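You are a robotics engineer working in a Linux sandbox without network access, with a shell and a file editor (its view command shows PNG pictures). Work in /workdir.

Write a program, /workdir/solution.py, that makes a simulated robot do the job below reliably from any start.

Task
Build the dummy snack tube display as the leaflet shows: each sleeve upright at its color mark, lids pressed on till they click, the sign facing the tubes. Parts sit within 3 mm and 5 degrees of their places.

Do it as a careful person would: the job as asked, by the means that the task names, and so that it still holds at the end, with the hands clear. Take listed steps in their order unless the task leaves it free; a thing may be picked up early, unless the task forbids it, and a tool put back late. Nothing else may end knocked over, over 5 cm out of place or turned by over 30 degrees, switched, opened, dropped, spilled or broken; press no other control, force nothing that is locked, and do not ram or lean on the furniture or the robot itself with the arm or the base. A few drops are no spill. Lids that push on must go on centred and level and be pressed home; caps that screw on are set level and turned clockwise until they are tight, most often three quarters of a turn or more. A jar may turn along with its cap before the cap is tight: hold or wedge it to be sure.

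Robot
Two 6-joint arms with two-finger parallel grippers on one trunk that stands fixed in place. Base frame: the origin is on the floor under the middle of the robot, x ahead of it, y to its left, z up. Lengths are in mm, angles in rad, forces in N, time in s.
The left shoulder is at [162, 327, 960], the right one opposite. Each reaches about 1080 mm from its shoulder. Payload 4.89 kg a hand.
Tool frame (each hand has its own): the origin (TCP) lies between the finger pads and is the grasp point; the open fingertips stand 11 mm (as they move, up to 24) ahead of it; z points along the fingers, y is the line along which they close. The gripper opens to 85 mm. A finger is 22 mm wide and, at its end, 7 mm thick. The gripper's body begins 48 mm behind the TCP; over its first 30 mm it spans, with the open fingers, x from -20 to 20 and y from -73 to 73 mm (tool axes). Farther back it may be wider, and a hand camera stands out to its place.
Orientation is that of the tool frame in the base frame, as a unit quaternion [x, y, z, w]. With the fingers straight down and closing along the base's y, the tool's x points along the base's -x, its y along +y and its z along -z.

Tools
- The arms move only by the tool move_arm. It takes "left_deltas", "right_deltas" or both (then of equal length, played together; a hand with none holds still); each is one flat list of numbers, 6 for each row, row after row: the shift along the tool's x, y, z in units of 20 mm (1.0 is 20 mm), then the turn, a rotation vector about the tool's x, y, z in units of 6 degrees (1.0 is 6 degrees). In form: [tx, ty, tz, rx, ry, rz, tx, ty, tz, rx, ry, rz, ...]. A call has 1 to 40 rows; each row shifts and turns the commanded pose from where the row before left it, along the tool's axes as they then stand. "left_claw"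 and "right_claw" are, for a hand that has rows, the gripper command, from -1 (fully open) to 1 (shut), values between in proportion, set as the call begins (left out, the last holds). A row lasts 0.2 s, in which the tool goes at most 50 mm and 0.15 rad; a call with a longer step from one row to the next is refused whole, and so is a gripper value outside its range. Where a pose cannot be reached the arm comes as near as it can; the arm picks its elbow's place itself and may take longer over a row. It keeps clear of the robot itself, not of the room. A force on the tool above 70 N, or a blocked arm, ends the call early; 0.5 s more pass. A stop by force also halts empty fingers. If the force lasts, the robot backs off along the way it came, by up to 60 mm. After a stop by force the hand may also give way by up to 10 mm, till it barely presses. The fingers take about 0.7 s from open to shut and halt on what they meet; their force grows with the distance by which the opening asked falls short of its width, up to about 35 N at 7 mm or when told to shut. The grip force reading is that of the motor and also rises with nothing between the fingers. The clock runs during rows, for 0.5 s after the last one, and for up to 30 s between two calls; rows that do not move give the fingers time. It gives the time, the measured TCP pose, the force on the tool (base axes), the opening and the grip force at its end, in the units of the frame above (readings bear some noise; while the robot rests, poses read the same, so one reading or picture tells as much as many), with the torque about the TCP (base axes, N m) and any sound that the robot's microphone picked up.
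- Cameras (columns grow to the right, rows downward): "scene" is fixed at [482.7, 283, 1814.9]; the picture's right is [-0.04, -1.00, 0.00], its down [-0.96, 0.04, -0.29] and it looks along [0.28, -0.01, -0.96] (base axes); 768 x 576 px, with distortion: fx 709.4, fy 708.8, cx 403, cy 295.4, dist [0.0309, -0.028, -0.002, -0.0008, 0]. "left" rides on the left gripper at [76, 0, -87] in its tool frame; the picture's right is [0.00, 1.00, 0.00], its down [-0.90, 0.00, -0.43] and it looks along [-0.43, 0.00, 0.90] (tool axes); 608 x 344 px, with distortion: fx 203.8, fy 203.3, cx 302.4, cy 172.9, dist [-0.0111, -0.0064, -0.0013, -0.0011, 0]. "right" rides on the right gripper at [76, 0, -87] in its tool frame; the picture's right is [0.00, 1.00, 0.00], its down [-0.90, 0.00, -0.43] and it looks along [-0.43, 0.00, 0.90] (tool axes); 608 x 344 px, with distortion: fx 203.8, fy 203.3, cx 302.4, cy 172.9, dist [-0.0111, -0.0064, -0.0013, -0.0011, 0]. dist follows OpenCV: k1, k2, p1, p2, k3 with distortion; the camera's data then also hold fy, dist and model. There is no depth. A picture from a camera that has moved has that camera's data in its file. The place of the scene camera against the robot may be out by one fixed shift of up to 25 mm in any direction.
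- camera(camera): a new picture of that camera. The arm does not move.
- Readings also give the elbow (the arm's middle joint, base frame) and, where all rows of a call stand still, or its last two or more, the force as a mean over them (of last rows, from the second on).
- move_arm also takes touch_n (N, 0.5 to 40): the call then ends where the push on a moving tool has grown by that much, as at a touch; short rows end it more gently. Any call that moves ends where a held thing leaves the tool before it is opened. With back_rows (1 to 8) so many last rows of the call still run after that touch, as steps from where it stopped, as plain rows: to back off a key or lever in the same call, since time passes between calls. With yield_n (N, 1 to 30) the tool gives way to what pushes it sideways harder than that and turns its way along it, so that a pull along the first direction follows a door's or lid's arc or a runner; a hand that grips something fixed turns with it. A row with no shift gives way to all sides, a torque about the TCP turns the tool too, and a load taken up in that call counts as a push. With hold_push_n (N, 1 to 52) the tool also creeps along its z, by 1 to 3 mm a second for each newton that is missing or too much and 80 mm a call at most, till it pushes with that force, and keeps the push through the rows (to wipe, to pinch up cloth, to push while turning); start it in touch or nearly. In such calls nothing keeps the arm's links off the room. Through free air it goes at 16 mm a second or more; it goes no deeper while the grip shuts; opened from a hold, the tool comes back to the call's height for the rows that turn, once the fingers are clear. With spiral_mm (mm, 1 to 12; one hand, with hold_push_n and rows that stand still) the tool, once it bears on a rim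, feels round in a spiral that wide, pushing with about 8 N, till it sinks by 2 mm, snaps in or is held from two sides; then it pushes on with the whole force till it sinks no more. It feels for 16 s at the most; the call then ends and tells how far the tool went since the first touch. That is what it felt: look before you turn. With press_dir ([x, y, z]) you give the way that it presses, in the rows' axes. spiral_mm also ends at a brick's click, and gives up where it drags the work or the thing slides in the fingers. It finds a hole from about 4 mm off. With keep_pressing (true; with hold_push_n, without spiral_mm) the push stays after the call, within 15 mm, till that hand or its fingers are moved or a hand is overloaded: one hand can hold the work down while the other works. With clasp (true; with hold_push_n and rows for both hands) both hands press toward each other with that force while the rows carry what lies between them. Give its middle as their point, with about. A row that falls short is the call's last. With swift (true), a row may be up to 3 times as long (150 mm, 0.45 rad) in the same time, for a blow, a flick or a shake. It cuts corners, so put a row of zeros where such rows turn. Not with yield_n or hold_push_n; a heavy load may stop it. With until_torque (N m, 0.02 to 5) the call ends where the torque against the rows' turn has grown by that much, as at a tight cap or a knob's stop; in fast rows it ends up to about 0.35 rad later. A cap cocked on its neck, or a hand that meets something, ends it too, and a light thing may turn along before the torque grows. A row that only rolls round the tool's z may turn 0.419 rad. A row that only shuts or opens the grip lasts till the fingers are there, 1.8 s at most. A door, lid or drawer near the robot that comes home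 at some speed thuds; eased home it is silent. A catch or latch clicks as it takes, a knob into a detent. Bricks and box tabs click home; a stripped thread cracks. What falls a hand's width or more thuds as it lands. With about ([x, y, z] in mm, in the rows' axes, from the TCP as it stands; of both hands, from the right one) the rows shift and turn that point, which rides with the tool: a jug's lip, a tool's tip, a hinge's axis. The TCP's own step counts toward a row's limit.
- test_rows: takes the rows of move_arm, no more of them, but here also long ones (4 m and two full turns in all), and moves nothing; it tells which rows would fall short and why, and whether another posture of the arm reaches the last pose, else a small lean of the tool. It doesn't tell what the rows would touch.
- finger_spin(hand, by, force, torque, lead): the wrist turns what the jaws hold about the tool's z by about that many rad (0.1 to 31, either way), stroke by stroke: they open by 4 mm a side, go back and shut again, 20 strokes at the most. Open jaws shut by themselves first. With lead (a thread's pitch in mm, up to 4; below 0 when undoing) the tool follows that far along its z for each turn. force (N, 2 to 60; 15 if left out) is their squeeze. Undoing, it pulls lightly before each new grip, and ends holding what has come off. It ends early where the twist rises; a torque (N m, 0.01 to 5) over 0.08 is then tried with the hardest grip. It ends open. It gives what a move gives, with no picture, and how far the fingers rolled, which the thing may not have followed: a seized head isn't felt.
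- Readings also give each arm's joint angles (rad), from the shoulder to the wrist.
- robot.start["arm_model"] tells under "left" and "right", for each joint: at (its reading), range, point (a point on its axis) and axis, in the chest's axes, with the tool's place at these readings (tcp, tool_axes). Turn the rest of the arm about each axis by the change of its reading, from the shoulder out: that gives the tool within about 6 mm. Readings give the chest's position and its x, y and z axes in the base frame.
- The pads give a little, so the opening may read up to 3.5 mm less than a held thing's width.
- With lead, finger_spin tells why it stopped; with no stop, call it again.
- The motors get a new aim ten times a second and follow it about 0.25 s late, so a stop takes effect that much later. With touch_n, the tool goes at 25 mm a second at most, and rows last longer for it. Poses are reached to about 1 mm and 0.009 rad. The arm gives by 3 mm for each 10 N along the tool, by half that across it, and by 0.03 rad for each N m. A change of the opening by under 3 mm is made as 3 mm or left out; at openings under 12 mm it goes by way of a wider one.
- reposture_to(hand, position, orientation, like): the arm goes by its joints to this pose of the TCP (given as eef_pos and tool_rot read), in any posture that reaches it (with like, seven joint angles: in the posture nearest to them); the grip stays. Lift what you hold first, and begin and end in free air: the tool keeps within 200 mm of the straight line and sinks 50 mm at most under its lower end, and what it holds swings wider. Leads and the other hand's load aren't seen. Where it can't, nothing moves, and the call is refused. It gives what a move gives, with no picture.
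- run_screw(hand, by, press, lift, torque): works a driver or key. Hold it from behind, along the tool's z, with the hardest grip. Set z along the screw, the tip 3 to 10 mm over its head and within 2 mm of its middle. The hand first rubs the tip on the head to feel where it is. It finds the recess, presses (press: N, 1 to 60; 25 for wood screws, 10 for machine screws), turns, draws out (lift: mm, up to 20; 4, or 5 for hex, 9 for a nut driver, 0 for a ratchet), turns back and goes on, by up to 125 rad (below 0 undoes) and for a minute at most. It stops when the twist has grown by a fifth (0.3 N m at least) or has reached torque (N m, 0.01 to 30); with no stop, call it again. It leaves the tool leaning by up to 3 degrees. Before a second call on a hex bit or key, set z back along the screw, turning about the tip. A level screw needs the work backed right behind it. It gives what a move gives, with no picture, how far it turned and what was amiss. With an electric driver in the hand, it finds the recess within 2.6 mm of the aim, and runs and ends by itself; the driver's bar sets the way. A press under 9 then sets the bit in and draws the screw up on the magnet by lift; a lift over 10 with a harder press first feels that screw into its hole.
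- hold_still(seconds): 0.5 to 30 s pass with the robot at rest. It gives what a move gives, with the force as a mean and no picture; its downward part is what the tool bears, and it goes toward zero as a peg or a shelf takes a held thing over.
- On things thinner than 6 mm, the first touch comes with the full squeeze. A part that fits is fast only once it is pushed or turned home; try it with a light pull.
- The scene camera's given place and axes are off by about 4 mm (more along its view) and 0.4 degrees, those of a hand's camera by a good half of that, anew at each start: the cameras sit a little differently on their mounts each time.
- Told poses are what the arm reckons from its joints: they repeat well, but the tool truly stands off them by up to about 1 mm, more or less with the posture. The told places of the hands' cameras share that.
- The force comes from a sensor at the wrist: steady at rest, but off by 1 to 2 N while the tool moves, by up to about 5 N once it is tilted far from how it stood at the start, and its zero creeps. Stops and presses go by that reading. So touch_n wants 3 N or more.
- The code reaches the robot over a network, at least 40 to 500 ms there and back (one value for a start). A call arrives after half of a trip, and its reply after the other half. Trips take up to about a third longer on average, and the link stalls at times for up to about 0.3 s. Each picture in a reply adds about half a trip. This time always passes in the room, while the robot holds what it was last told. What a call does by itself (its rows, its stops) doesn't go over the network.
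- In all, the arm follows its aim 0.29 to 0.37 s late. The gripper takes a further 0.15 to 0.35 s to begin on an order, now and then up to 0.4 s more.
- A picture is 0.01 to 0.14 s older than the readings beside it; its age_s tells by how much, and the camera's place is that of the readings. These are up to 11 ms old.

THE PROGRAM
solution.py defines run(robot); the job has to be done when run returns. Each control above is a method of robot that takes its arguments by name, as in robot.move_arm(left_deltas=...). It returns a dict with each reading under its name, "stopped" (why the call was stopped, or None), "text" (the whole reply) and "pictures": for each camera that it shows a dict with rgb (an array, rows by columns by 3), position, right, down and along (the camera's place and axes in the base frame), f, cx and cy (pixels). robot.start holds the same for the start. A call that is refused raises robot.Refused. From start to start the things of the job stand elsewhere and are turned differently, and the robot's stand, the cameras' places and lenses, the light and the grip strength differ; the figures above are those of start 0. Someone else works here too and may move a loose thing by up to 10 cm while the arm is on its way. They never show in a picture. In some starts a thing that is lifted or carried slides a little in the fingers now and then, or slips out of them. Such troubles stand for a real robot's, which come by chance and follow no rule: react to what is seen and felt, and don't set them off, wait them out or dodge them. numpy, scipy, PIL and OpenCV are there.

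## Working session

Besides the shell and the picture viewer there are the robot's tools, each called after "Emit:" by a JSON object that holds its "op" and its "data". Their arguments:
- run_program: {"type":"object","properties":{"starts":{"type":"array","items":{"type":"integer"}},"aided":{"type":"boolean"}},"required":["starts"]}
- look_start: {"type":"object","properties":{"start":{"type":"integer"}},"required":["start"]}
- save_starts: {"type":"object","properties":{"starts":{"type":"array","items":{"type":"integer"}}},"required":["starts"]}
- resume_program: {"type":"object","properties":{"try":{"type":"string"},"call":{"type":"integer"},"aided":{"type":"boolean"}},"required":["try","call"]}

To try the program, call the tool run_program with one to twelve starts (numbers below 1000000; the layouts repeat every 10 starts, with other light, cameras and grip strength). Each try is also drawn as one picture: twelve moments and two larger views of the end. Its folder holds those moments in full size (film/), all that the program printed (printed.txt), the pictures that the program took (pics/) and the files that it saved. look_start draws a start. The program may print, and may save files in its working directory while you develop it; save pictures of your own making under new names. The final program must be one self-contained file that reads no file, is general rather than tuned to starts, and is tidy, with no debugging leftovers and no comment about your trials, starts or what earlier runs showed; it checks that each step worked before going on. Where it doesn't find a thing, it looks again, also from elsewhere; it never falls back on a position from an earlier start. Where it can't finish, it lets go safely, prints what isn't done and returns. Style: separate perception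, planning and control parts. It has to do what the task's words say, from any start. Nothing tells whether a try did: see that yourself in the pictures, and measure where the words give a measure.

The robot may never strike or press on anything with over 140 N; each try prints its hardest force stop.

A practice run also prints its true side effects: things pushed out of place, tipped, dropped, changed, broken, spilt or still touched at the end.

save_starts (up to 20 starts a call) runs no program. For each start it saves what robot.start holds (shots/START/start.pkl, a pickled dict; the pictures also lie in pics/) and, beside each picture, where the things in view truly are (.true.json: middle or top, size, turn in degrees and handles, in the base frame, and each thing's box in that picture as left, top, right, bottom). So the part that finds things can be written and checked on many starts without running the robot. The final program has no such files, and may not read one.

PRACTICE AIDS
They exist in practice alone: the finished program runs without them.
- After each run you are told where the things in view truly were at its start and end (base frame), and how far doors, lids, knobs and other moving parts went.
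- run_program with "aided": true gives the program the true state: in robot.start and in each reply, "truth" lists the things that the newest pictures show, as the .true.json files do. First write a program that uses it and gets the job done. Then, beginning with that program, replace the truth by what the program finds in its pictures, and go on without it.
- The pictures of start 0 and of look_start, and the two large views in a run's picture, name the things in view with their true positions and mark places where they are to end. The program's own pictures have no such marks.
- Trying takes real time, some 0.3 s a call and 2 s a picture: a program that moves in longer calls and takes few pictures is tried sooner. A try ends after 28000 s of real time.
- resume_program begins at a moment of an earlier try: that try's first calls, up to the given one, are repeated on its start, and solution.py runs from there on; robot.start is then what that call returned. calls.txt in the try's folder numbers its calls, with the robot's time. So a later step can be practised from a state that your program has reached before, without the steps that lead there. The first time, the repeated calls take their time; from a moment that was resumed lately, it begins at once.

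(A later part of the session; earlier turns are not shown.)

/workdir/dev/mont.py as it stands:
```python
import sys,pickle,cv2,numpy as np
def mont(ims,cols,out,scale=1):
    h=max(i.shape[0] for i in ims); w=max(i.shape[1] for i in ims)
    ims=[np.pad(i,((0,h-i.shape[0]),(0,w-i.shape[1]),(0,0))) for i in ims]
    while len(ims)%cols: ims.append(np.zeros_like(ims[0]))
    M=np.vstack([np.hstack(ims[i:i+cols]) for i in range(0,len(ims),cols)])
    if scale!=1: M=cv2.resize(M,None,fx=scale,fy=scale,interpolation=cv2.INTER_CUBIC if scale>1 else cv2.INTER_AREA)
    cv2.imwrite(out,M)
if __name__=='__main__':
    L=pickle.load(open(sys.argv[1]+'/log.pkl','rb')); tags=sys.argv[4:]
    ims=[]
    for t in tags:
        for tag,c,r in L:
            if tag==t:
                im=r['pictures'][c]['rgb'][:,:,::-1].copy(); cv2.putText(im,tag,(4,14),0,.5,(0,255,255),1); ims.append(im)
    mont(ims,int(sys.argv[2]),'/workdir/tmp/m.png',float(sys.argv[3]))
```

```bash
cd /workdir/dev; cat p1_world.py
```

```text
def small_motion(values):
    return Frame(np.array(values[:3], float), turn(values[3:6]))


def refit(sightings, frame, pivot, spread, reaches=(4.0, 2.5, 1.5, 1.5)):
    """Fits a thing's frame to its edges. Returns the frame and the fit.

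    The spread tells how far it may shift along and turn about the pivot's axes, and the glow.
    """
    free = np.flatnonzero(spread)

    def placed(values):
        full = np.zeros(7)
        full[free] = values
        return pivot @ small_motion(full) @ pivot.inverse() @ frame, full[6]

    def model(values):
        moved, glow = placed(values)
        return [(sighting.view.frame.inverse() @ moved, glow) for sighting in sightings]

    fit = adjust(sightings, model, np.array(spread, float)[free], reaches)
    return placed(fit.values)[0], fit


def rate(view, kind, frame, depth):
    """How well a thing with this frame suits the picture, and the share of its outline that is in sight."""
    edges, share = edge_scores(view, kind, frame.p[None], frame.R, depth)
    return edges[0] * math.sqrt(color_scores(view, kind, frame.p[None], frame.R, depth)[0]), share[0]


def color_counts(view, frame, points, normals, depth):
    """How many of a thing's points, of those that face the camera, show each of the sleeves' colours."""
    local = view.frame.to_local(frame.to_world(points))
    seen = view.unhidden(local, depth) & ((unit(frame.to_local(view.frame.p) - points) * normals).sum(-1) > 0.08)
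    return np.array([(view.at(view.colors[name], view.lens(local)) & seen).sum() for name in COLORS], float)


def side_colors(view, sleeve, depth, heights=(20, 35, 50, 65, 75)):
    normals = np.array([heading(angle) for angle in np.arange(36) * np.pi / 18 for _ in heights])
    points = SHAPES["sleeve"].radius * normals + np.outer(np.tile(heights, 36), UP)
    return color_counts(view, sleeve.frame, points, normals, depth)


FOUND = 0.6         # the least score of a thing that is found anew
STILL_THERE = 0.42  # the least score of a thing that is seen where it is expected


class World:
    """What is known of the table, kept up to date from the pictures."""

    def __init__(self):
        self.table_z = NOMINAL_TABLE_Z
        self.corrections = {"scene": ORIGIN, "left": ORIGIN, "right": ORIGIN}
        self.stand = self.leaflet = self.rest = self.sign = None
        self.marks = None               # the colour at each pocket
        self.loose = []                 # the parts that are not yet in the display
        self.stacks = ([], [], [])      # the parts at each pocket, from the bottom up
        self.held = None
        self.trodden = []               # places on which things have stood: the table spans them

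    def things(self, without=()):
        every = [self.stand, self.leaflet, self.rest, self.sign, *self.loose, *itertools.chain(*self.stacks)]
        return [thing for thing in every if thing and thing is not self.held and thing not in without]

    def lacking(self, kind):
        """How many parts of a kind are unaccounted for."""
        return 3 - sum(thing.kind == kind for thing in itertools.chain(self.loose, *self.stacks))

    def is_complete(self):
        return self.stand and self.sign and not any(self.lacking(kind) for kind in SHAPES)

    def pocket(self, index):
        """The middle of a pocket's floor."""
        return self.stand.frame.to_world([POCKET_X[index], POCKET_Y, STAND_HEIGHT - POCKET_DEPTH])

    def seat(self, index, kind):
        """Where the foot of the next part at a pocket belongs: centred on the part that is there."""
        stack = self.stacks[index]
        middle = stack[-1].frame.p if stack else self.pocket(index)
        return np.r_[middle[:2], self.pocket(index)[2] + SHAPES[kind].seat]

    def slot(self):
        """The frame of the sign once it is home."""
        return self.stand.frame @ Frame(np.array([0.0, SLOT_Y, STAND_HEIGHT - SLOT_DEPTH]))

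    def ground(self, step, near=None, within=750.0):
        """A grid of points on the table's plane, or on the stand where that is."""
        if near is None and self.stand is None:
            return grid(np.arange(350, 1200, step), np.arange(-1150, 1150, step), [self.table_z])
        middle = (self.stand.frame.p if near is None else near)[:2]
        offsets = grid(*[np.arange(-within, within, step)] * 2)
        offsets = offsets[np.linalg.norm(offsets, axis=1) < within]
        points = np.c_[middle + offsets, np.full(len(offsets), self.table_z)]
        if self.stand:
            points[self.stand.distance(points + UP) < 0, 2] += STAND_HEIGHT
        return points

    def move_stand(self, frame):
        """The parts in the display go along."""
        change = frame @ self.stand.frame.inverse()
        for thing in [self.stand, *itertools.chain(*self.stacks)]:
            thing.frame = change @ thing.frame

    # ---- finding what is not known

    def survey(self, view, error, near=None, within=750.0):
        """Looks for all that is unaccounted for."""
        if self.stand is None:
            self.stand = self._find_one(view, "stand", self.ground(8.0), error)
            if self.stand is None:
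                return
        if self.leaflet is None:
            self.leaflet = self._find_one(view, "leaflet", self.ground(12.0, within=600.0), error, LEAFLET_LEAN)
        if self.rest is None and self.sign is None:
            ground = self.ground(7.0, near, within)
            self.rest = self._find_one(view, "rest", ground[ground[:, 2] < self.table_z + 1], error, least=0.55)
            self.sign = self.rest and Thing("sign", self.rest.frame.shifted(REST_FLOOR * UP), error)
        self._find_parts(view, self.ground(3.0 if error < 2 else 4.0, near, within), error)

    def _find_one(self, view, kind, ground, error, tilt=0.0, least=0.65):
        found = find(view, kind, ground, view.depth_of(self.things()), tilt, 3)
        return Thing(kind, found[0][1], error) if found and found[0][0] > least else None

    def _find_parts(self, view, ground, error):
        depth = view.depth_of(self.things())
        found = [(score, Thing(kind, frame, error)) for kind in SHAPES if self.lacking(kind)
                 for score, frame in find(view, kind, ground, depth, 0.0, self.lacking(kind) + 4)]
        for score, part in sorted(found, key=lambda pair: -pair[0]):
            crowded = any(thing.distance(part.centre) < 8 for thing in self.things())
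            if score > FOUND and self.lacking(part.kind) and not crowded:
                self.loose.append(part)
                self.measure(view, part, error)
                self.trodden.append(part.frame.p)

    # ---- following what is known

    def measure(self, view, part, error):
        """Fits a resting part anew. Tells whether it is there, or None if too little of it is in sight."""
        depth = view.depth_of(self.things([part]))
        if rate(view, part.kind, part.frame, depth)[1] < 0.45:
            return None
        slack = 1.5 * max(part.error, error) + 1
        pixels = slack * view.focal[0] / np.linalg.norm(part.centre - view.frame.p)
        frame, _ = refit([Sighting(view, part.kind, depth)], part.frame, Frame(part.centre),
                         [slack, slack, 0, 0, 0, 0 if part.upright else 0.1, 0], (np.clip(pixels, 3, 7), 2.5, 1.5, 1.5))
        score, share = rate(view, part.kind, frame, depth)
        if score < STILL_THERE:
            return False if share > 0.75 and score < 0.3 else None
        if error <= part.error + 0.3 or np.linalg.norm(frame.p - part.frame.p) > slack:
            part.frame, part.error = frame, error
        if part.kind == "sleeve":
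            part.votes = part.votes + side_colors(view, part, depth)
        return True

    def review(self, view, error_at):
        """Checks the loose parts that are well in sight, and looks for those that are gone.

        error_at gives the view's error for a place. Returns the parts that were seen.
        """
        seen = []
        for part in [part for part in self.loose if part is not self.held]:
            error = error_at(part.centre)
            there = self.measure(view, part, error) if error < 6 else None
            if there:
                seen.append(part)
            elif there is False:
                self.loose.remove(part)
                self._find_parts(view, self.ground(3.0, part.centre, 150.0), error + 1)
        return seen

    def measure_stand(self, view, also=()):
        """Fits the stand anew in a hand's view, searching for it if it has been moved."""
        depth = view.depth_of(self.things() + list(also))
        for searched in (False, True):
            frame = self.stand.frame
            if searched:
                ground = grid(*[np.arange(-130, 131, 8.0)] * 2, [0]) + frame.p
                found = find(view, "stand", ground, depth, 0.0, 2)
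                if not found or found[0][0] < 0.5:
                    return False
                frame = found[0][1]
            height = 1.0 if self.stand.error < 2 else 4.0
            frame, fit = refit([Sighting(view, "stand", depth)], frame, frame, [3, 3, height, 0, 0, 0.02, 0.3],
                               (6.0, 3.0, 2.0, 1.5, 1.5))
            if fit.match > 0.6 and fit.count > 50 and fit.spread[:2].max() < 0.8:
                self.move_stand(frame)
                return True
        return False

    def calibrate_hand(self, name, views):
        """Fits the stand, the table's height and the true place of a hand's camera to several views."""
        stand = self.stand.frame
        sightings = [Sighting(view, "stand", view.depth_of(self.things())) for view in views]

        def placed(values):
            return Frame(stand.p + values[:3], turn_z(values[3]) @ stand.R)

        def model(values):
            frame, correction = placed(values), small_motion(values[4:10])
            return [((view.told @ correction @ small_motion(own)).inverse() @ frame, own[6])
                    for view, own in zip(views, values[10:].reshape(-1, 7))]

        each_view = [0.2, 0.2, 0.2, 0.0007, 0.0007, 0.0007, 0.4]
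        fit = adjust(sightings, model, [6, 6, 6, 0.03, 3, 3, 3, 0.006, 0.006, 0.006] + each_view * len(views),
                     (9.0, 6.0, 3.0, 2.0, 1.5, 1.5))
        if fit.match < 0.75:
            return False
        self.corrections[name] = small_motion(fit.values[4:10])
        self.move_stand(placed(fit.values))
        self.stand.error, self.table_z = 0.5, self.stand.frame.p[2]
        for view in views:
            view.frame = view.told @ self.corrections[name]
        return True

    def align_scene(self, view, stand_as_seen):
        """Corrects the scene camera, and all that it has found, by the stand's true place."""
        shift = self.stand.frame.p - stand_as_seen
        for thing in self.things([self.stand]):
            thing.frame, thing.error = thing.frame.shifted(shift), 4.0
        rough = view.frame = view.frame.shifted(shift)
        fit = adjust([Sighting(view, "stand", view.depth_of(self.things()))],
                     lambda values: [((rough @ small_motion(values)).inverse() @ self.stand.frame, values[6])],
                     [15, 15, 15, 0.005, 0.005, 0.005, 0.3], (3.0, 2.0, 1.5))
        if fit.match > 0.5:
            view.frame = rough @ small_motion(fit.values)
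        self.corrections["scene"] = view.told.inverse() @ view.frame
        for thing, tilt in [(self.leaflet, LEAFLET_LEAN), (self.rest, 0.0)] + [(part, 0.0) for part in self.loose]:
            if thing:
                ray = rough.to_local(thing.centre) @ view.frame.R.T
                place = view.frame.p + ray * (thing.centre[2] - view.frame.p[2]) / ray[2]
                thing.frame = resting(thing.kind, np.r_[place[:2], self.table_z], thing.frame.yaw, tilt)
        if self.rest:
            self.sign.frame = self.rest.frame.shifted(REST_FLOOR * UP)
        self.trodden = [thing.frame.p for thing in self.things()]

    def read_marks(self, views):
        counts = np.zeros((3, len(COLORS)))
        for view in views:
            depth = view.depth_of(self.things())
            for index, x in enumerate(POCKET_X):
                points = grid(x + np.linspace(-20, 20, 5), MARK_Y + np.array([-2, 2]), [STAND_HEIGHT])
                counts[index] += color_counts(view, self.stand.frame, points, UP, depth)
        order = max(itertools.permutations(range(3)), key=lambda order: counts[range(3), order].sum())
        if (counts[range(3), order] > 5).sum() >= 2:
            self.marks = [COLORS[index] for index in order]
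        return self.marks

    def measure_held(self, view, tool, grip):
        """The held part's frame in the tool's: the given one unless it has slid. None if it isn't seen."""
        kind, before = self.held.kind, tool @ grip
        sighting = Sighting(view, kind, view.robot_depth)
        pads = tool @ Frame(np.array([0.0, 0.0, 8.0]))
        tries = [refit([sighting], before, pads, [2, 0.3, 2, 0.004, 0.025, 0, 0], (3.0, 2.0, 1.5, 1.5))]
        change = sighting.errors(view.frame.inverse() @ before) - sighting.errors(view.frame.inverse() @ tries[0][0])
        good = rate(view, kind, before, view.robot_depth)[0] > STILL_THERE
        if good and np.average(change ** 2, weights=sighting.trust + 1e-6) < 0.55 ** 2:
            return grip
        slides = grid(np.arange(-15, 16, 1.5), [0], np.arange(-9, 19, 1.5))
        for angle in np.radians(np.arange(-15, 16, 3)):
            tipped = before.turned(angle * tool.R[:, 1], pads.p)
            places = tipped.p + slides @ tool.R.T
            best = edge_scores(view, kind, places, tipped.R, view.robot_depth)[0].argmax()
            tries.append(refit([sighting], Frame(places[best], tipped.R), pads, [2, 0.3, 2, 0.004, 0.025, 0, 0],
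                               (2.5, 1.5, 1.5)))

        def merit(pair):
            turned = np.linalg.norm(pair[0].R - before.R)
            return pair[1].match - 0.3 * turned - 0.004 * np.linalg.norm(pads.to_local(pair[0].p) - pads.to_local(before.p))

        frame, fit = max(tries, key=merit)
        return tool.inverse() @ frame if fit.match > 0.3 else None

    def measure_placed(self, view, part):
        """Fits a part that has just been let go on the stand. Tells whether it is seen there."""
        depth = view.depth_of([thing for thing in self.things([part])
                               if np.linalg.norm((thing.frame.p - part.frame.p)[:2]) > 20])
        frame, fit = refit([Sighting(view, part.kind, depth)], part.frame, Frame(part.centre),
                           [1.5, 1.5, 1.5, 0, 0, 0, 0], (3.5, 2.0, 1.5, 1.5))
        part.frame = frame
        return edge_scores(view, part.kind, frame.p[None], frame.R, depth)[0][0] > 0.35 and fit.match > 0.25

    def measure_sign(self, views):
        """Fits the upright sign to some views, turning its frame round if it faces the other way."""
        depths = [view.depth_of(self.things([self.sign])) for view in views]
        faces = grid(np.linspace(-85, 85, 8), [0], np.linspace(30, 170, 6))
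        pink = [sum(color_counts(view, self.sign.frame, faces, np.array([0, side, 0]), depth)[COLORS.index("pink")]
                    for view, depth in zip(views, depths)) for side in (-1, 1)]
        if max(pink) < 8:
            return False
        frame = self.sign.frame if pink[0] > pink[1] else self.sign.frame @ standing(0, 0, 0, np.pi)
        sightings = [Sighting(view, "sign", depth) for view, depth in zip(views, depths)]
        slack = self.sign.error + 2
        frame, fit = refit(sightings, frame, frame, [slack, slack, 0.7, 0.04, 0.003, 0.05, 0],
                           (14.0, 9.0, 5.0, 3.0, 2.0, 1.5) if slack > 4 else (6.0, 3.0, 2.0, 1.5))
        if fit.match < 0.35 or fit.count < 60:
            return False
        self.sign.frame, self.sign.error = frame, 1.0
        return True
```

```bash
cd /workdir/dev; cat p2_plan.py
```

```text
# ======================================================================================
# Planning
# ======================================================================================

FLIP = np.diag([-1.0, 1.0, -1.0])


def tool_frames(poses):
    """Places and axes for rows of (x, y, z, yaw, lean, roll).

    With all angles zero the fingers point down and the hand's camera looks along +x. The lean
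    is about the closing line: above zero it lowers the camera, below zero it raises it.
    """
    poses = np.atleast_2d(poses)
    axes = Rotation.from_euler("ZYX", poses[:, 3:] * [1, -1, 1]).as_matrix() @ FLIP
    return poses[:, :3], axes


def tool_frame(place, yaw, lean=0.0, roll=0.0):
    places, axes = tool_frames(np.r_[place, yaw, lean, roll])
    return Frame(places[0], axes[0])


def tool_pose(frame):
    return np.r_[frame.p, Rotation.from_matrix(frame.R @ FLIP).as_euler("ZYX") * [1, -1, 1]]


LINK_RADII = np.array([50.0, 66.0, 66.0, 66.0, 50.0, 50.0, 50.0, 75.0])


class Arm:
    """Kinematics of one arm in its elbow-up posture; the left arm mirrors the right one."""

    def __init__(self, name, start):
        model = start["arm_model"][name]
        point, axis = np.array(model["point"]), np.array(model["axis"])
        across = axis[1]
        wrist = point[6] + axis[6] * ((point[5] - point[6]) @ axis[6])

        def span(a, b):
            return np.linalg.norm(b - a - across * ((b - a) @ across))

        self.name = name
        self.mount = np.array(start["chest position"]) + point[0]
        self.mirror = np.array([1.0, -np.sign(point[0][1]), 1.0])
        self.upper, self.fore = span(point[1], point[3]), span(point[3], point[4])
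        self.longest = self.upper + self.fore - 4.0
        self.offset = abs((wrist - point[0]) @ across)
        self.link = np.linalg.norm(wrist - point[5])
        self.tool = np.linalg.norm(np.array(model["tcp"]) - wrist)
        self.roll_limit = model["range"][6][1]

    def solve(self, places, axes):
        """For each pose: the reach to spare (mm; below zero it fails), the last joint, the links."""
        z, x = axes[:, :, 2] * self.mirror, axes[:, :, 0] * self.mirror
        wrist = (places - self.mount) * self.mirror - self.tool * z
        far = np.maximum(np.hypot(wrist[:, 0], wrist[:, 1]), self.offset + 1)
        swing = np.arctan2(wrist[:, 1], wrist[:, 0]) - np.arcsin(self.offset / far)
        out = np.stack([np.cos(swing), np.sin(swing), 0 * swing], 1)
        across = np.cross(UP, out)
        link = unit(np.cross(z, across))
        knee = wrist - self.link * link
        hinge = knee - self.offset * across
        r, h = (hinge * out).sum(1), hinge[:, 2]
        span = np.hypot(r, h)
        bend = np.arccos(np.clip((span ** 2 + self.upper ** 2 - self.fore ** 2) / (2 * span * self.upper), -1, 1))
        rise = np.arctan2(h, r) + bend
        elbow = self.upper * (np.cos(rise)[:, None] * out + np.sin(rise)[:, None] * UP)
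        roll = np.arctan2(-(np.cross(z, link) * x).sum(1), -(link * x).sum(1))
        spare = np.minimum.reduce([
            self.longest - span, span - 230.0, r - 120.0,
            500 * (self.roll_limit - 0.07 - np.abs(roll)),
            500 * (0.85 - np.abs((z * across).sum(1))),
            500 * (1.3 - np.abs(swing))])
        links = np.stack([wrist + 55 * z, wrist, knee, hinge, 0.75 * hinge + 0.25 * elbow,
                          0.5 * (hinge + elbow), 0.25 * hinge + 0.75 * elbow, elbow], 1)
        return spare, roll, links * self.mirror + self.mount

    def balls(self, tool):
        """The arm's links as balls in the base frame."""
        links = np.vstack([self.solve(tool.p[None], tool.R[None])[2][0], self.mount])
        along = np.linspace(0, len(links) - 1, 41)
        return np.stack([np.interp(along, np.arange(len(links)), column)
                         for column in (*links.T, np.r_[LINK_RADII, 70.0])], 1)

    def parked(self, bearing=0.6, distance=380.0):
        """A tool frame high and near the mount, swung outward by the bearing."""
        return tool_frame(self.mount + distance * heading(-bearing * self.mirror[1]) + 140 * UP, 0.0)

    def to_polar(self, pose):
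        """(distance, bearing, z, yaw, lean, roll) about the mount, the yaw as the wrist can reach it."""
        dx, dy = pose[:2] - self.mount[:2]
        distance, bearing = math.hypot(dx, dy), math.atan2(dy, dx)
        roll = self.solve(*tool_frames(pose))[1][0]
        middle = bearing - self.mirror[1] * roll
        return np.r_[distance, bearing, pose[2], middle + wrap(pose[3] - middle), pose[4:]]

    def from_polar(self, polar):
        poses = np.array(np.atleast_2d(polar), float)
        distance, bearing = poses[:, 0].copy(), poses[:, 1].copy()
        poses[:, 0] = self.mount[0] + distance * np.cos(bearing)
        poses[:, 1] = self.mount[1] + distance * np.sin(bearing)
        return poses


def part_balls(kind):
    """A part as balls in its own frame."""
    if kind == "sign":
        points = np.r_[grid(np.linspace(-96, 96, 13), [0], [4]), grid(np.linspace(-96, 96, 7), [0], (35, 70, 105, 140, 176))]
        return np.c_[points, np.full(len(points), 4.0)]
    shape = SHAPES[kind]
    levels = np.linspace(5, shape.height - 5, 4) if shape.height > 40 else [5.0]
    points = [(shape.radius - 5) * heading(angle) + z * UP for angle in np.arange(10) * np.pi / 5 for z in levels]
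    return np.c_[points + [5 * UP], np.full(len(points) + 1, 5.5)]


FAR = 45.0          # gaps beyond this are not told apart
SAFE_HEIGHT = 104.0  # over the table; no loose part stands this tall


class Planner:
    """Checks poses and finds ways for one arm among the things on the table."""

    def __init__(self, arm, things, table_z):
        self.arm, self.table_z = arm, table_z
        self.things = [(thing, thing.surface().min(0), thing.surface().max(0)) for thing in things]

    def check(self, places, axes, balls):
        """For each pose: the reach to spare, the least gap to any thing, and each ball's height over the table."""
        spare, _, links = self.arm.solve(places, axes)
        centres = np.concatenate([np.einsum("nij,bj->nbi", axes, balls[:, :3]) + places[:, None], links], 1)
        radii = np.broadcast_to(np.r_[balls[:, 3], LINK_RADII], centres.shape[:2])
        heights = centres[..., 2] - radii - self.table_z
        low, high = centres - (radii + FAR)[..., None], centres + (radii + FAR)[..., None]
        least, most = low.min((0, 1)), high.max((0, 1))
        gaps = np.full(radii.shape, FAR)
        for thing, thing_low, thing_high in self.things:
            if (least < thing_high).all() and (most > thing_low).all():
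                near = ((low < thing_high) & (high > thing_low)).all(-1)
                gaps[near] = np.minimum(gaps[near], thing.distance(centres[near]) - radii[near])
        return spare, gaps.min(1), heights

    def rate(self, choices, balls):
        """For each choice, a list of tool frames: the least reach to spare and the least gap.

        The fingertips may come down to the table.
        """
        frames = list(itertools.chain(*choices))
        spare, gaps, heights = self.check(np.array([f.p for f in frames]), np.array([f.R for f in frames]), balls)
        heights[:, :len(balls)] += 12.0 * (balls[:, 3] <= 4)
        gaps = np.minimum(gaps, heights.min(1))
        return spare.reshape(len(choices), -1).min(1), gaps.reshape(len(choices), -1).min(1)

    def sees(self, eye, target):
        """Whether nothing stands between a place and the surroundings of a target."""
        line = np.linspace(eye, target + 45 * unit(eye - target), 40)
        return all(thing.distance(line).min() > 6 for thing, _, _ in self.things)

    def _sample(self, corners, step):
        """Poses along polar corners; each corner comes twice, so that the arm does not cut it."""
        pieces = []
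        for a, b in zip(corners, corners[1:]):
            change = np.abs(b - a)
            length = np.linalg.norm([change[0], change[1] * max(a[0], b[0]), change[2]])
            count = max(1, math.ceil(max(length / step, np.linalg.norm(change[3:]) / min(0.125, step / 200))))
            pieces.append(np.linspace(a, b, count + 1))
        return self.arm.from_polar(self._within_reach(np.vstack(pieces)))

    def _within_reach(self, polar):
        """Draws polar poses in toward the mount as far as the arm's length asks."""
        polar = np.array(polar)
        for _ in range(4):
            links = self.arm.solve(*tool_frames(self.arm.from_polar(polar)))[2]
            beyond = np.linalg.norm(links[:, 3] - self.arm.mount, axis=1) - self.arm.longest
            if beyond.max() <= -0.2:
                break
            polar[:, 0] -= np.where(beyond > -0.2, 1.1 * (beyond + 0.5), 0)
        return polar

    def _waypoints(self, a, b, lowest):
        """Polar poses through which a way from a to b may lead."""
        random = np.random.default_rng(0)
        top = max(a[2], b[2])
        points = []
        for end in (a, b):
            for z in {a[2], b[2], top + 30, top + 70, top + 130, top + 200}:
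                points += [np.r_[distance, end[1], z, turned[3:]] for turned in (a, b)
                           for distance in (end[0], end[0] - 130, 470.0)]
        for share in random.uniform(-0.1, 1.1, 260):
            point = a + share * (b - a)
            point[3:] = (a + np.clip(share + random.normal(0, 0.3), 0, 1) * (b - a))[3:]
            point[:2] += random.normal(0, (90, 0.12))
            point[2] = random.choice([lowest, lowest + 24, random.uniform(lowest, top + 120)])
            point[3] += random.normal(0, 0.25)
            points.append(point)
        return self._within_reach(points)

    def way(self, start, goal, balls, margin, floor, keep_low=False):
        """Polar corners of a free way between two tool frames, or None.

        All balls stay the floor's height over the table. With keep_low the way rather leads round
        things than over them, so that a part that slips out has not far to fall.
        """
        a, b = self.arm.to_polar(tool_pose(start)), self.arm.to_polar(tool_pose(goal))
        ends = np.array([start.p, goal.p])
        end_spare, end_gaps, end_heights = self.check(ends, np.array([start.R, goal.R]), balls)
        end_heights = end_heights.min(1)

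        def free(poses):
            places, axes = tool_frames(poses)
            spare, gaps, heights = self.check(places, axes, balls)
            away = np.linalg.norm(places[:, None] - ends, axis=-1)
            return ((spare >= np.minimum(0, (end_spare - 0.5 + 0.1 * away).min(1)))
                    & (gaps >= np.minimum(margin, (end_gaps - 1 + 0.2 * away).min(1)))
                    & (heights.min(1) >= np.minimum(floor, (end_heights - 1 + 0.5 * away).min(1))))

        def passable(corners):
            poses = self._sample(corners, 12.0)
            return free(poses).all() and np.abs(np.diff(self.arm.solve(*tool_frames(poses))[1])).max() < 1

        if not keep_low and passable([a, b]):
            return [a, b]
        lowest = (ends[:, 2] - end_heights).max() + floor + 4
        points = self._waypoints(a, b, lowest)
        points = np.vstack([a, b, points[free(self.arm.from_polar(points))]])
        poses = self.arm.from_polar(points) * [1, 1, 1, 90, 120, 120]
        lengths = np.linalg.norm(poses[:, None] - poses, axis=-1)
        dearness = 1 + keep_low * np.clip((poses[:, 2] - lowest) / 35, 0, 3)
        costs = lengths * (dearness[:, None] + dearness) / 2 + 25
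        rough = np.ones(costs.shape, bool)
        for attempt in range(350):
            if attempt == 150:
                costs = np.where(costs > 0, lengths / (dearness[:, None] + dearness) + 25, 0)
            before = dijkstra(costs, indices=1, return_predecessors=True)[1]
            if before[0] < 0:
                return None
            route = [0]
            while route[-1] != 1:
                route.append(before[route[-1]])
            for i, j in zip(route, route[1:]):
                if rough[i, j] and not passable(points[[i, j]]):
                    costs[i, j] = costs[j, i] = 0
                    break
                rough[i, j] = rough[j, i] = False
            else:
                return list(points[route])
        return None

    def frames_along(self, corners, step):
        return [Frame(p, R) for p, R in zip(*tool_frames(self._sample(corners, step)))][1:]

    def viewpoints(self, target, distance, yaws, leans, margin):
        """The (yaw, lean, tool frame)s from which the hand's camera has a free view of a target."""
        choices = []
        for yaw, lean in itertools.product(yaws, leans):
            tool = tool_frame(np.zeros(3), yaw, lean)
            choices.append((yaw, lean, tool.shifted(target - tool.to_world(CAMERA_PLACE + distance * CAMERA_AIM))))
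        spare, gaps, heights = self.check(np.array([c[2].p for c in choices]), np.array([c[2].R for c in choices]),
                                          hand_balls(85.0))
        good = (spare > 12) & (gaps >= margin) & (heights.min(1) > SAFE_HEIGHT)
        return [c for c, ok in zip(choices, good) if ok and self.sees(c[2].to_world(CAMERA_PLACE), target)]


CAMERA_PLACE = np.array([76.0, 0.0, -87.0])
CAMERA_AIM = unit(np.array([-0.25, 0.0, 0.97]))    # the middle of what the fingers leave free
HOVER = 11.0                                       # over the height at which a part meets its place
YAWS = np.radians(np.arange(0, 360, 10))
LEAN_COSTS = {0: 0, -12: 6, 12: 9, -20: 12, 20: 14, -28: 20, 28: 22, -35: 28, 35: 30, -42: 36, 42: 38}


def backed(tool, distance):
    return tool.shifted(-distance * tool.R[:, 2])


def grasp_of(kind, lean):
    """The tool's frame in that of a round part that it holds."""
    shape = SHAPES[kind]
    axes = tool_frame(np.zeros(3), 0.0, lean).R
    tip = fingertip_reach(shape.grip_width)
    if shape.height > 40:
        pad, height = np.array([0, 0, tip - 15.0]), shape.tip_height + 15.0
    else:
        pad = np.array([13.0 * lean, 0, tip])
        height = shape.tip_height + (11 - abs(pad[0])) * abs(math.sin(lean))
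    return Frame(height * UP - axes @ pad, axes)


@dataclass
class Move:
    """How one hand takes a part and brings it over its goal. All frames but the goal are the tool's."""
    part: Thing
    opening: float
    look: Frame
    pick: Frame
    lift: Frame
    hover: Frame
    goal: Frame
    cost: float
    way: list = None


def look_pose(pick, table_z):
    """Back from a grasp until the fingers are over all loose parts."""
    rise = table_z + SAFE_HEIGHT + 24 - pick.p[2]
    return backed(pick, max(55.0, rise / -pick.R[2, 2]))


def lift_pose(arm, pick, height):
    """Straight up from a grasp, or back along the fingers where the arm doesn't reach that."""
    above = pick.shifted(height * UP)
    return above if arm.solve(above.p[None], above.R[None])[0][0] > 2 else backed(pick, height / -pick.R[2, 2])


def pose_costs(planner, choices, balls, least_gap):
    """What each choice of tool frames costs for being tight or far; infinite where it can't be done."""
    spare, gaps = planner.rate(choices, balls)
    costs = 2.0 * np.maximum(least_gap + 9 - gaps, 0) + 0.3 * (FAR - gaps) + 0.8 * np.maximum(14 - spare, 0)
    return np.where((spare > 1) & (gaps > least_gap), costs, np.inf)


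def first_with_way(planner, moves):
    """The cheapest of the moves whose part can be carried."""
    for move in sorted(moves, key=lambda move: move.cost)[:8]:
        kind = move.part.kind
        grip = move.pick.inverse() @ move.part.frame
        width = SHAPES[kind].grip_width if kind in SHAPES else BOXES[kind][1]
        balls = np.vstack([hand_balls(width), grip.carry(part_balls(kind))])
        move.way = planner.way(move.lift, move.hover, balls, 13.0, 16.0, keep_low=True)
        if move.way:
            return move
    return None


def plan_part(arm, world, part, place, drop, beneath=(), tilt=0.0):
    """A move that brings a round part to a place, which it meets the drop's height before it is home."""
    shape = SHAPES[part.kind]
    planner = Planner(arm, world.things([part]), world.table_z)
    at_goal = Planner(arm, world.things([part, *beneath]), world.table_z)
    rise = 20.0 if part.frame.p[2] > world.table_z or not part.upright else 20.0
    moves = []
    for degrees, lean_cost in LEAN_COSTS.items():
        grasp = grasp_of(part.kind, math.radians(degrees))
        picks = [part.frame @ standing(0, 0, 0, yaw) @ grasp for yaw in YAWS]
        ways_in = [[pick, backed(pick, 20), backed(pick, 45), look_pose(pick, world.table_z),
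                    lift_pose(arm, pick, rise)] for pick in picks]
        openings = (min(shape.grip_width + 24, 85), shape.grip_width + 10)
        taking = np.array([pose_costs(planner, ways_in, hand_balls(opening), 3.0) + extra
                           for opening, extra in zip(openings, (0, 12))])
        goals = [resting(part.kind, place, yaw, tilt) for yaw in YAWS]
        ways_out = [[goal @ grasp, (goal @ grasp).shifted((drop + HOVER) * UP), backed(goal @ grasp, 25),
                     backed(goal @ grasp, 60)] for goal in goals]
        giving = pose_costs(at_goal, ways_out, hand_balls(shape.grip_width + 12), 2.0)
        turns = [np.array([arm.to_polar(tool_pose(choice[0]))[3] for choice in choices]) for choices in (ways_in, ways_out)]
        costs = lean_cost + taking.min(0)[:, None] + giving + 3.0 * np.abs(turns[0][:, None] - turns[1])
        for _ in range(2):
            i, j = np.unravel_index(costs.argmin(), costs.shape)
            if np.isfinite(costs[i, j]):
                moves.append(Move(part, openings[taking[:, i].argmin()], ways_in[i][3], picks[i], ways_in[i][4],
                                  ways_out[j][1], goals[j], costs[i, j]))
                costs[np.abs(wrap(YAWS - YAWS[i])) < 0.6] = np.inf
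        if moves and min(move.cost for move in moves) < lean_cost + 25:
            move = first_with_way(planner, moves)
            if move:
                return move
            moves = []
    return first_with_way(planner, moves)


def free_places(world, part, arm):
    """Places on the table with room for a part, well within an arm's reach, the nearest first."""
    hull = cv2.convexHull(np.array(world.trodden, np.float32)[:, :2])
    places = np.array([p for p in world.ground(25.0) if cv2.pointPolygonTest(hull, (p[0], p[1]), False) >= 0])
    places[:, 2] = world.table_z
    room = np.min([thing.distance(places + z * UP) for thing in world.things([part]) for z in (8, 80)], axis=0)
    far = np.linalg.norm((places - arm.mount)[:, :2], axis=1)
    costs = np.linalg.norm(places - part.centre, axis=1) + 4 * np.maximum(110 - room, 0) + 3 * np.maximum(far - 780, 0)
    costs[(room < 52) | (far > 890)] = np.inf
    chosen = []
    while len(chosen) < 5 and np.isfinite(costs.min()):
        chosen.append(places[costs.argmin()])
        costs[np.linalg.norm(places - chosen[-1], axis=1) < 80] = np.inf
    return chosen


def plan_press(arm, world, top):
    """The frame of the shut hand whose fingertips touch the middle of a lid's top."""
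    planner, best = Planner(arm, world.things(), world.table_z), (np.inf, None)
    for degrees in (0, -10, 10, -20, 20, -30):
        lean = math.radians(degrees)
        tip = np.array([11.0 * np.sign(lean), 0.0, fingertip_reach(0.0)])
        tools = [tool_frame(np.zeros(3), yaw, lean) for yaw in YAWS]
        tools = [tool.shifted(top - tool.R @ tip) for tool in tools]
        costs = pose_costs(planner, [[tool.shifted(10 * UP), tool.shifted(40 * UP)] for tool in tools], hand_balls(0.0), 4.0)
        costs += abs(degrees) + np.abs(arm.solve(np.array([t.p for t in tools]), np.array([t.R for t in tools]))[1])
        if costs.min() < best[0]:
            best = (costs.min(), tools[costs.argmin()])
    return best[1]


SIGN_TILT = math.radians(5)     # within its plane, so that one corner finds the slot first
SIGN_INSET = 6.0                # of that corner from its place along the slot


def sign_grasps():
    """(cost, end, the tool's frame in the sign's) for grips of the top edge near one of its ends."""
    grasps = []
    sign = Thing("sign", ORIGIN)
    for end, offset, facing, degrees in itertools.product((-1, 1), (70, 86, 50, 25), (1, -1), range(-60, 61, 10)):
        tool = tool_frame(np.zeros(3), 0.0 if end * facing > 0 else np.pi, math.radians(degrees))
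        tool = tool.shifted(np.array([end * offset, 0, SIGN_HEIGHT - 17]) - tool.R @ [0, 0, 9.0])
        body = tool.carry(hand_balls(3.0))
        body = body[body[:, 3] > 20]
        if (sign.distance(body[:, :3]) - body[:, 3]).min() > 8:
            grasps.append((0.4 * abs(degrees) + 0.3 * abs(offset - 70) + 8 * (facing < 0), end, tool))
    return grasps


def sign_corner(end):
    return np.array([end * SIGN_HALF, 0.0, 0.0])


def sign_entry(slot, end, height):
    """The sign's frame, tilted, with the corner at one end over the slot at a height above the stand."""
    corner = slot.to_world(sign_corner(end))
    return slot.turned(end * SIGN_TILT * slot.R[:, 1], corner).shifted(
        (SLOT_DEPTH + height) * UP - end * SIGN_INSET * slot.R[:, 0])


def plan_sign(arm, world):
    """A move that takes the sign from its rest to over the slot, and the end at which it is held."""
    sign, slot = world.sign, world.slot()
    planner = Planner(arm, world.things([sign]), world.table_z)
    grasps = sign_grasps()
    picks = [sign.frame @ grasp for _, _, grasp in grasps]
    ways_in = [[pick, backed(pick, 50), lift_pose(arm, pick, REST_HEIGHT - REST_FLOOR + 9)] for pick in picks]
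    ways_out = [[slot @ grasp, backed(slot @ grasp, 50), sign_entry(slot, end, HOVER) @ grasp,
                 slot.shifted(12 * UP) @ grasp] for _, end, grasp in grasps]
    costs = (pose_costs(planner, ways_in, hand_balls(40.0), 6.0) + pose_costs(planner, ways_out, hand_balls(30.0), 5.0)
             + [cost for cost, _, _ in grasps])
    return first_with_way(planner, [Move(sign, 40.0, taking[1], taking[0], taking[2], giving[2], slot, cost)
                                    for taking, giving, cost in zip(ways_in, ways_out, costs) if np.isfinite(cost)])
```

```bash
cd /workdir/dev; cat p3_ctl.py; cat dbg.py; cat lib.py; cat show.sh; cat logs.py
```

```text
# ======================================================================================
# Control
# ======================================================================================

class Trouble(Exception):
    """A step did not go as planned."""


class Lost(Trouble):
    """The held part has left the fingers."""


class Hand:
    """Moves one hand and keeps its readings."""

    def __init__(self, rig, name):
        self.rig, self.name = rig, name
        self.arm = Arm(name, rig.robot.start)
        self.aim = self.frame
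        self.asked = 85.0

    def _reading(self, key):
        return self.rig.readings[f"{self.name}_{key}"]

    @property
    def frame(self):
        return Frame(np.array(self._reading("eef_pos"), float),
                     Rotation.from_quat(self._reading("tool_rot")).as_matrix())

    @property
    def force(self):
        return np.array(self._reading("contact_force"), float)

    @property
    def torque(self):
        return np.array(self._reading("torque"), float)

    @property
    def opening(self):
        return float(self._reading("width"))

    def _call(self, rows, **options):
        options[f"{self.name}_deltas"] = [float(v) for v in np.ravel(rows)]
        self.rig.readings = self.rig.robot.move_arm(**options)
        DBG.call(self, rows, options)
        return self.rig.readings["stopped"]

    def follow(self, frames, rest=0, **options):
        """Runs through tool frames, one a row. Returns why it stopped early, or None."""
        rows = []
        for frame in frames:
            step = self.aim.inverse() @ frame
            rows.append(np.r_[step.p / 20, Rotation.from_matrix(step.R).as_rotvec() / math.radians(6)])
            self.aim = frame
        rows += [np.zeros(6)] * rest
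        for first in range(0, len(rows), 40):
            stopped = self._call(rows[first:first + 40], **options)
            if stopped:
                self.aim = self.frame
                return stopped
        if np.linalg.norm(self.aim.p - self.frame.p) > 4 or "hold_push_n" in options:
            self.aim = self.frame
        return None

    def line(self, goal, step=25.0, **options):
        """Goes straight to a tool frame."""
        start = self.aim
        spin = Rotation.from_matrix(start.R.T @ goal.R).as_rotvec()
        count = max(1, math.ceil(np.linalg.norm(goal.p - start.p) / step), math.ceil(np.linalg.norm(spin) / 0.1))
        shares = np.arange(1, count + 1) / count
        return self.follow([Frame(start.p + s * (goal.p - start.p), start.R @ turn(s * spin)) for s in shares],
                           **options)

    def settle(self, goal, tolerance=0.25):
        """Brings the measured pose onto a nearby goal, in free air."""
        for _ in range(3):
            now = self.frame
            shift, twist = goal.p - now.p, goal.R @ now.R.T
            if np.linalg.norm(shift) < tolerance and Rotation.from_matrix(twist).magnitude() < 0.003:
                break
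            stopped = self.line(Frame(self.aim.p + shift, twist @ self.aim.R), step=6.0, rest=2)
            if stopped:
                return stopped
        return None

    def grip(self, opening):
        """Sets the fingers' opening and waits for them."""
        self.asked = float(np.clip(opening, 0, 85))
        self._call(np.zeros((3, 6)), **{f"{self.name}_claw": 1 - self.asked / 42.5})
        return self.opening

    def picture(self):
        return self.rig.robot.camera(camera=self.name)["pictures"][self.name]


class Rig:
    """The robot: its newest readings and its two hands."""

    def __init__(self, robot):
        self.robot, self.readings = robot, robot.start
        self.hands = {name: Hand(self, name) for name in ("left", "right")}


import pickle, time
np.set_printoptions(precision=2, suppress=True, linewidth=220)
class DBG:
    log=[]; verbose=True
    @staticmethod
    def call(h,rows,options):
        if not DBG.verbose: return
        r=h.rig.readings
        o={k:(round(v,2) if isinstance(v,float) else v) for k,v in options.items() if 'deltas' not in k and k!='press_dir'}
        extra=[l for l in r['text'].split('\n') if not l.startswith(('left_','right_','chest','time_s','left joints','right joints','stopped'))]
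        e=Rotation.from_matrix(h.frame.R@h.aim.R.T).as_rotvec()*1000
        print(f"   . {r['time_s']} {h.name[0]} n{len(rows)} {o} p{h.frame.p} e{h.frame.p-h.aim.p} r{e.round(0)} F{h.force} T{h.torque} w{h.opening} g{h._reading('gripper_force')}",('TOUCH' if 'changed by as much' in (r['stopped'] or '') else (r['stopped'] or '')[:150]),extra or '')
    @staticmethod
    def keep(tag,cam,reply,readings,**info):
        p=dict(reply['pictures'][cam]); p['rgb']=cv2.imencode('.png',np.asarray(p['rgb']),[cv2.IMWRITE_PNG_COMPRESSION,1])[1]
        DBG.log.append(dict(tag=tag,cam=cam,pic=p,truth=reply.get('truth'),readings={k:v for k,v in readings.items() if k not in('pictures','text','truth')},**info))
    @staticmethod
    def save():
        pickle.dump(DBG.log,open('log.pkl','wb'))
import builtins
_trace=open('trace.txt','w')
def print(*a,**k):
    builtins.print(*a,file=_trace,flush=True)
import sys,pickle,json,glob
sys.path.insert(0,'/workdir/dev')
from logs import load
from mont import mont
for _f in ('p0_head','p1_see','p1_world','p2_plan'):
    exec(compile(open(f'/workdir/dev/{_f}.py').read(),_f,'exec'),globals())
np.set_printoptions(precision=2,suppress=True,linewidth=200)
def small(v): return Frame(np.array(v[:3],float),turn(v[3:6]))
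def tcp(r,name): return Frame(np.array(r[name+'_eef_pos'],float),Rotation.from_quat(r[name+'_tool_rot']).as_matrix())
def mkview(e,corr=Frame(np.zeros(3))):
    v=View(e['pic'],corr)
    if e['cam']!='scene':
        b=hand_balls(e['readings'][e['cam']+'_width']); b[:,:3]=tcp(e['readings'],e['cam']).to_world(b[:,:3]); v.mask_robot(b)
    return v
def truth_things(T):
    out=[]
    for t in T:
        n=t['name']; c=t['centre']; y=math.radians(t['yaw']); z=t['foot_top_z'][0]
        if n=='display stand': out.append(Thing('stand',standing(c[0],c[1],740,y)))
        elif n=='display sign': out.append(Thing('sign',standing(c[0],c[1],z,y)))
        elif n=='sign rest': out.append(Thing('rest',standing(c[0],c[1],z,y-np.pi/2)))
        elif n in('tube lid','wooden core','ballast weight') or 'sleeve' in n:
            k=n.split()[-1]; th=Thing(k,standing(c[0],c[1],z),1.0,np.array([50.*(n.split()[0]==q) for q in COLORS])); th.tilt=t['tilt']; out.append(th)
    return out
def draw(s,pose,glow=0,k=3,im=None):
    if im is None: im=cv2.resize(np.clip(s.view.rgb[:,:,::-1],0,255).astype(np.uint8),None,fx=k,fy=k,interpolation=cv2.INTER_CUBIC)
    e=s.errors(pose,glow)
    for p,t,er in zip(s.view.lens(pose.to_world(s.points)),s.trust,e):
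        c=(0,255,0) if abs(er)<.8 and t>.3 else (0,0,255)
        cv2.circle(im,tuple(np.rint((p+.5)*k-.5).astype(int)),1,c,-1)
    return im
MOUNT=Frame(np.array([75.68,0,-87.]),Rotation.from_euler('xyz',[-.4453,0,np.pi/2]).as_matrix())
def ktcp(e): return View(e['pic']).told@MOUNT.inverse()
sed -e 's/stopped in row \([0-9]*\) ([a-z]* hand): the force on the tool changed.*/TOUCH/' -e "s/'//g" -e 's/  */ /g' -e 's/press_dir: [^}]*//' $1/trace.txt
import pickle,cv2,numpy as np,sys,glob
sys.path.insert(0,'/workdir/dev')
from mont import mont
def load(run):
    L=pickle.load(open(sorted(glob.glob(f'/workdir/runs/{run}*'))[0]+'/log.pkl','rb'))
    for e in L: e['pic']['rgb']=cv2.imdecode(e['pic']['rgb'],1)
    return L
if __name__=='__main__':
    L=load(sys.argv[1]); ims=[]
    for t in sys.argv[4:]:
        for i,e in enumerate(L):
            if e['tag']==t or str(i)==t:
                im=e['pic']['rgb'][:,:,::-1].copy()
                if im.shape[0]>400: im=cv2.resize(im,(459,344),interpolation=cv2.INTER_AREA)
                cv2.putText(im,f"{i} {e['tag']}",(4,14),0,.5,(0,255,255),1); ims.append(im)
    mont(ims,int(sys.argv[2]),'/workdir/tmp/m.png',float(sys.argv[3]))
```

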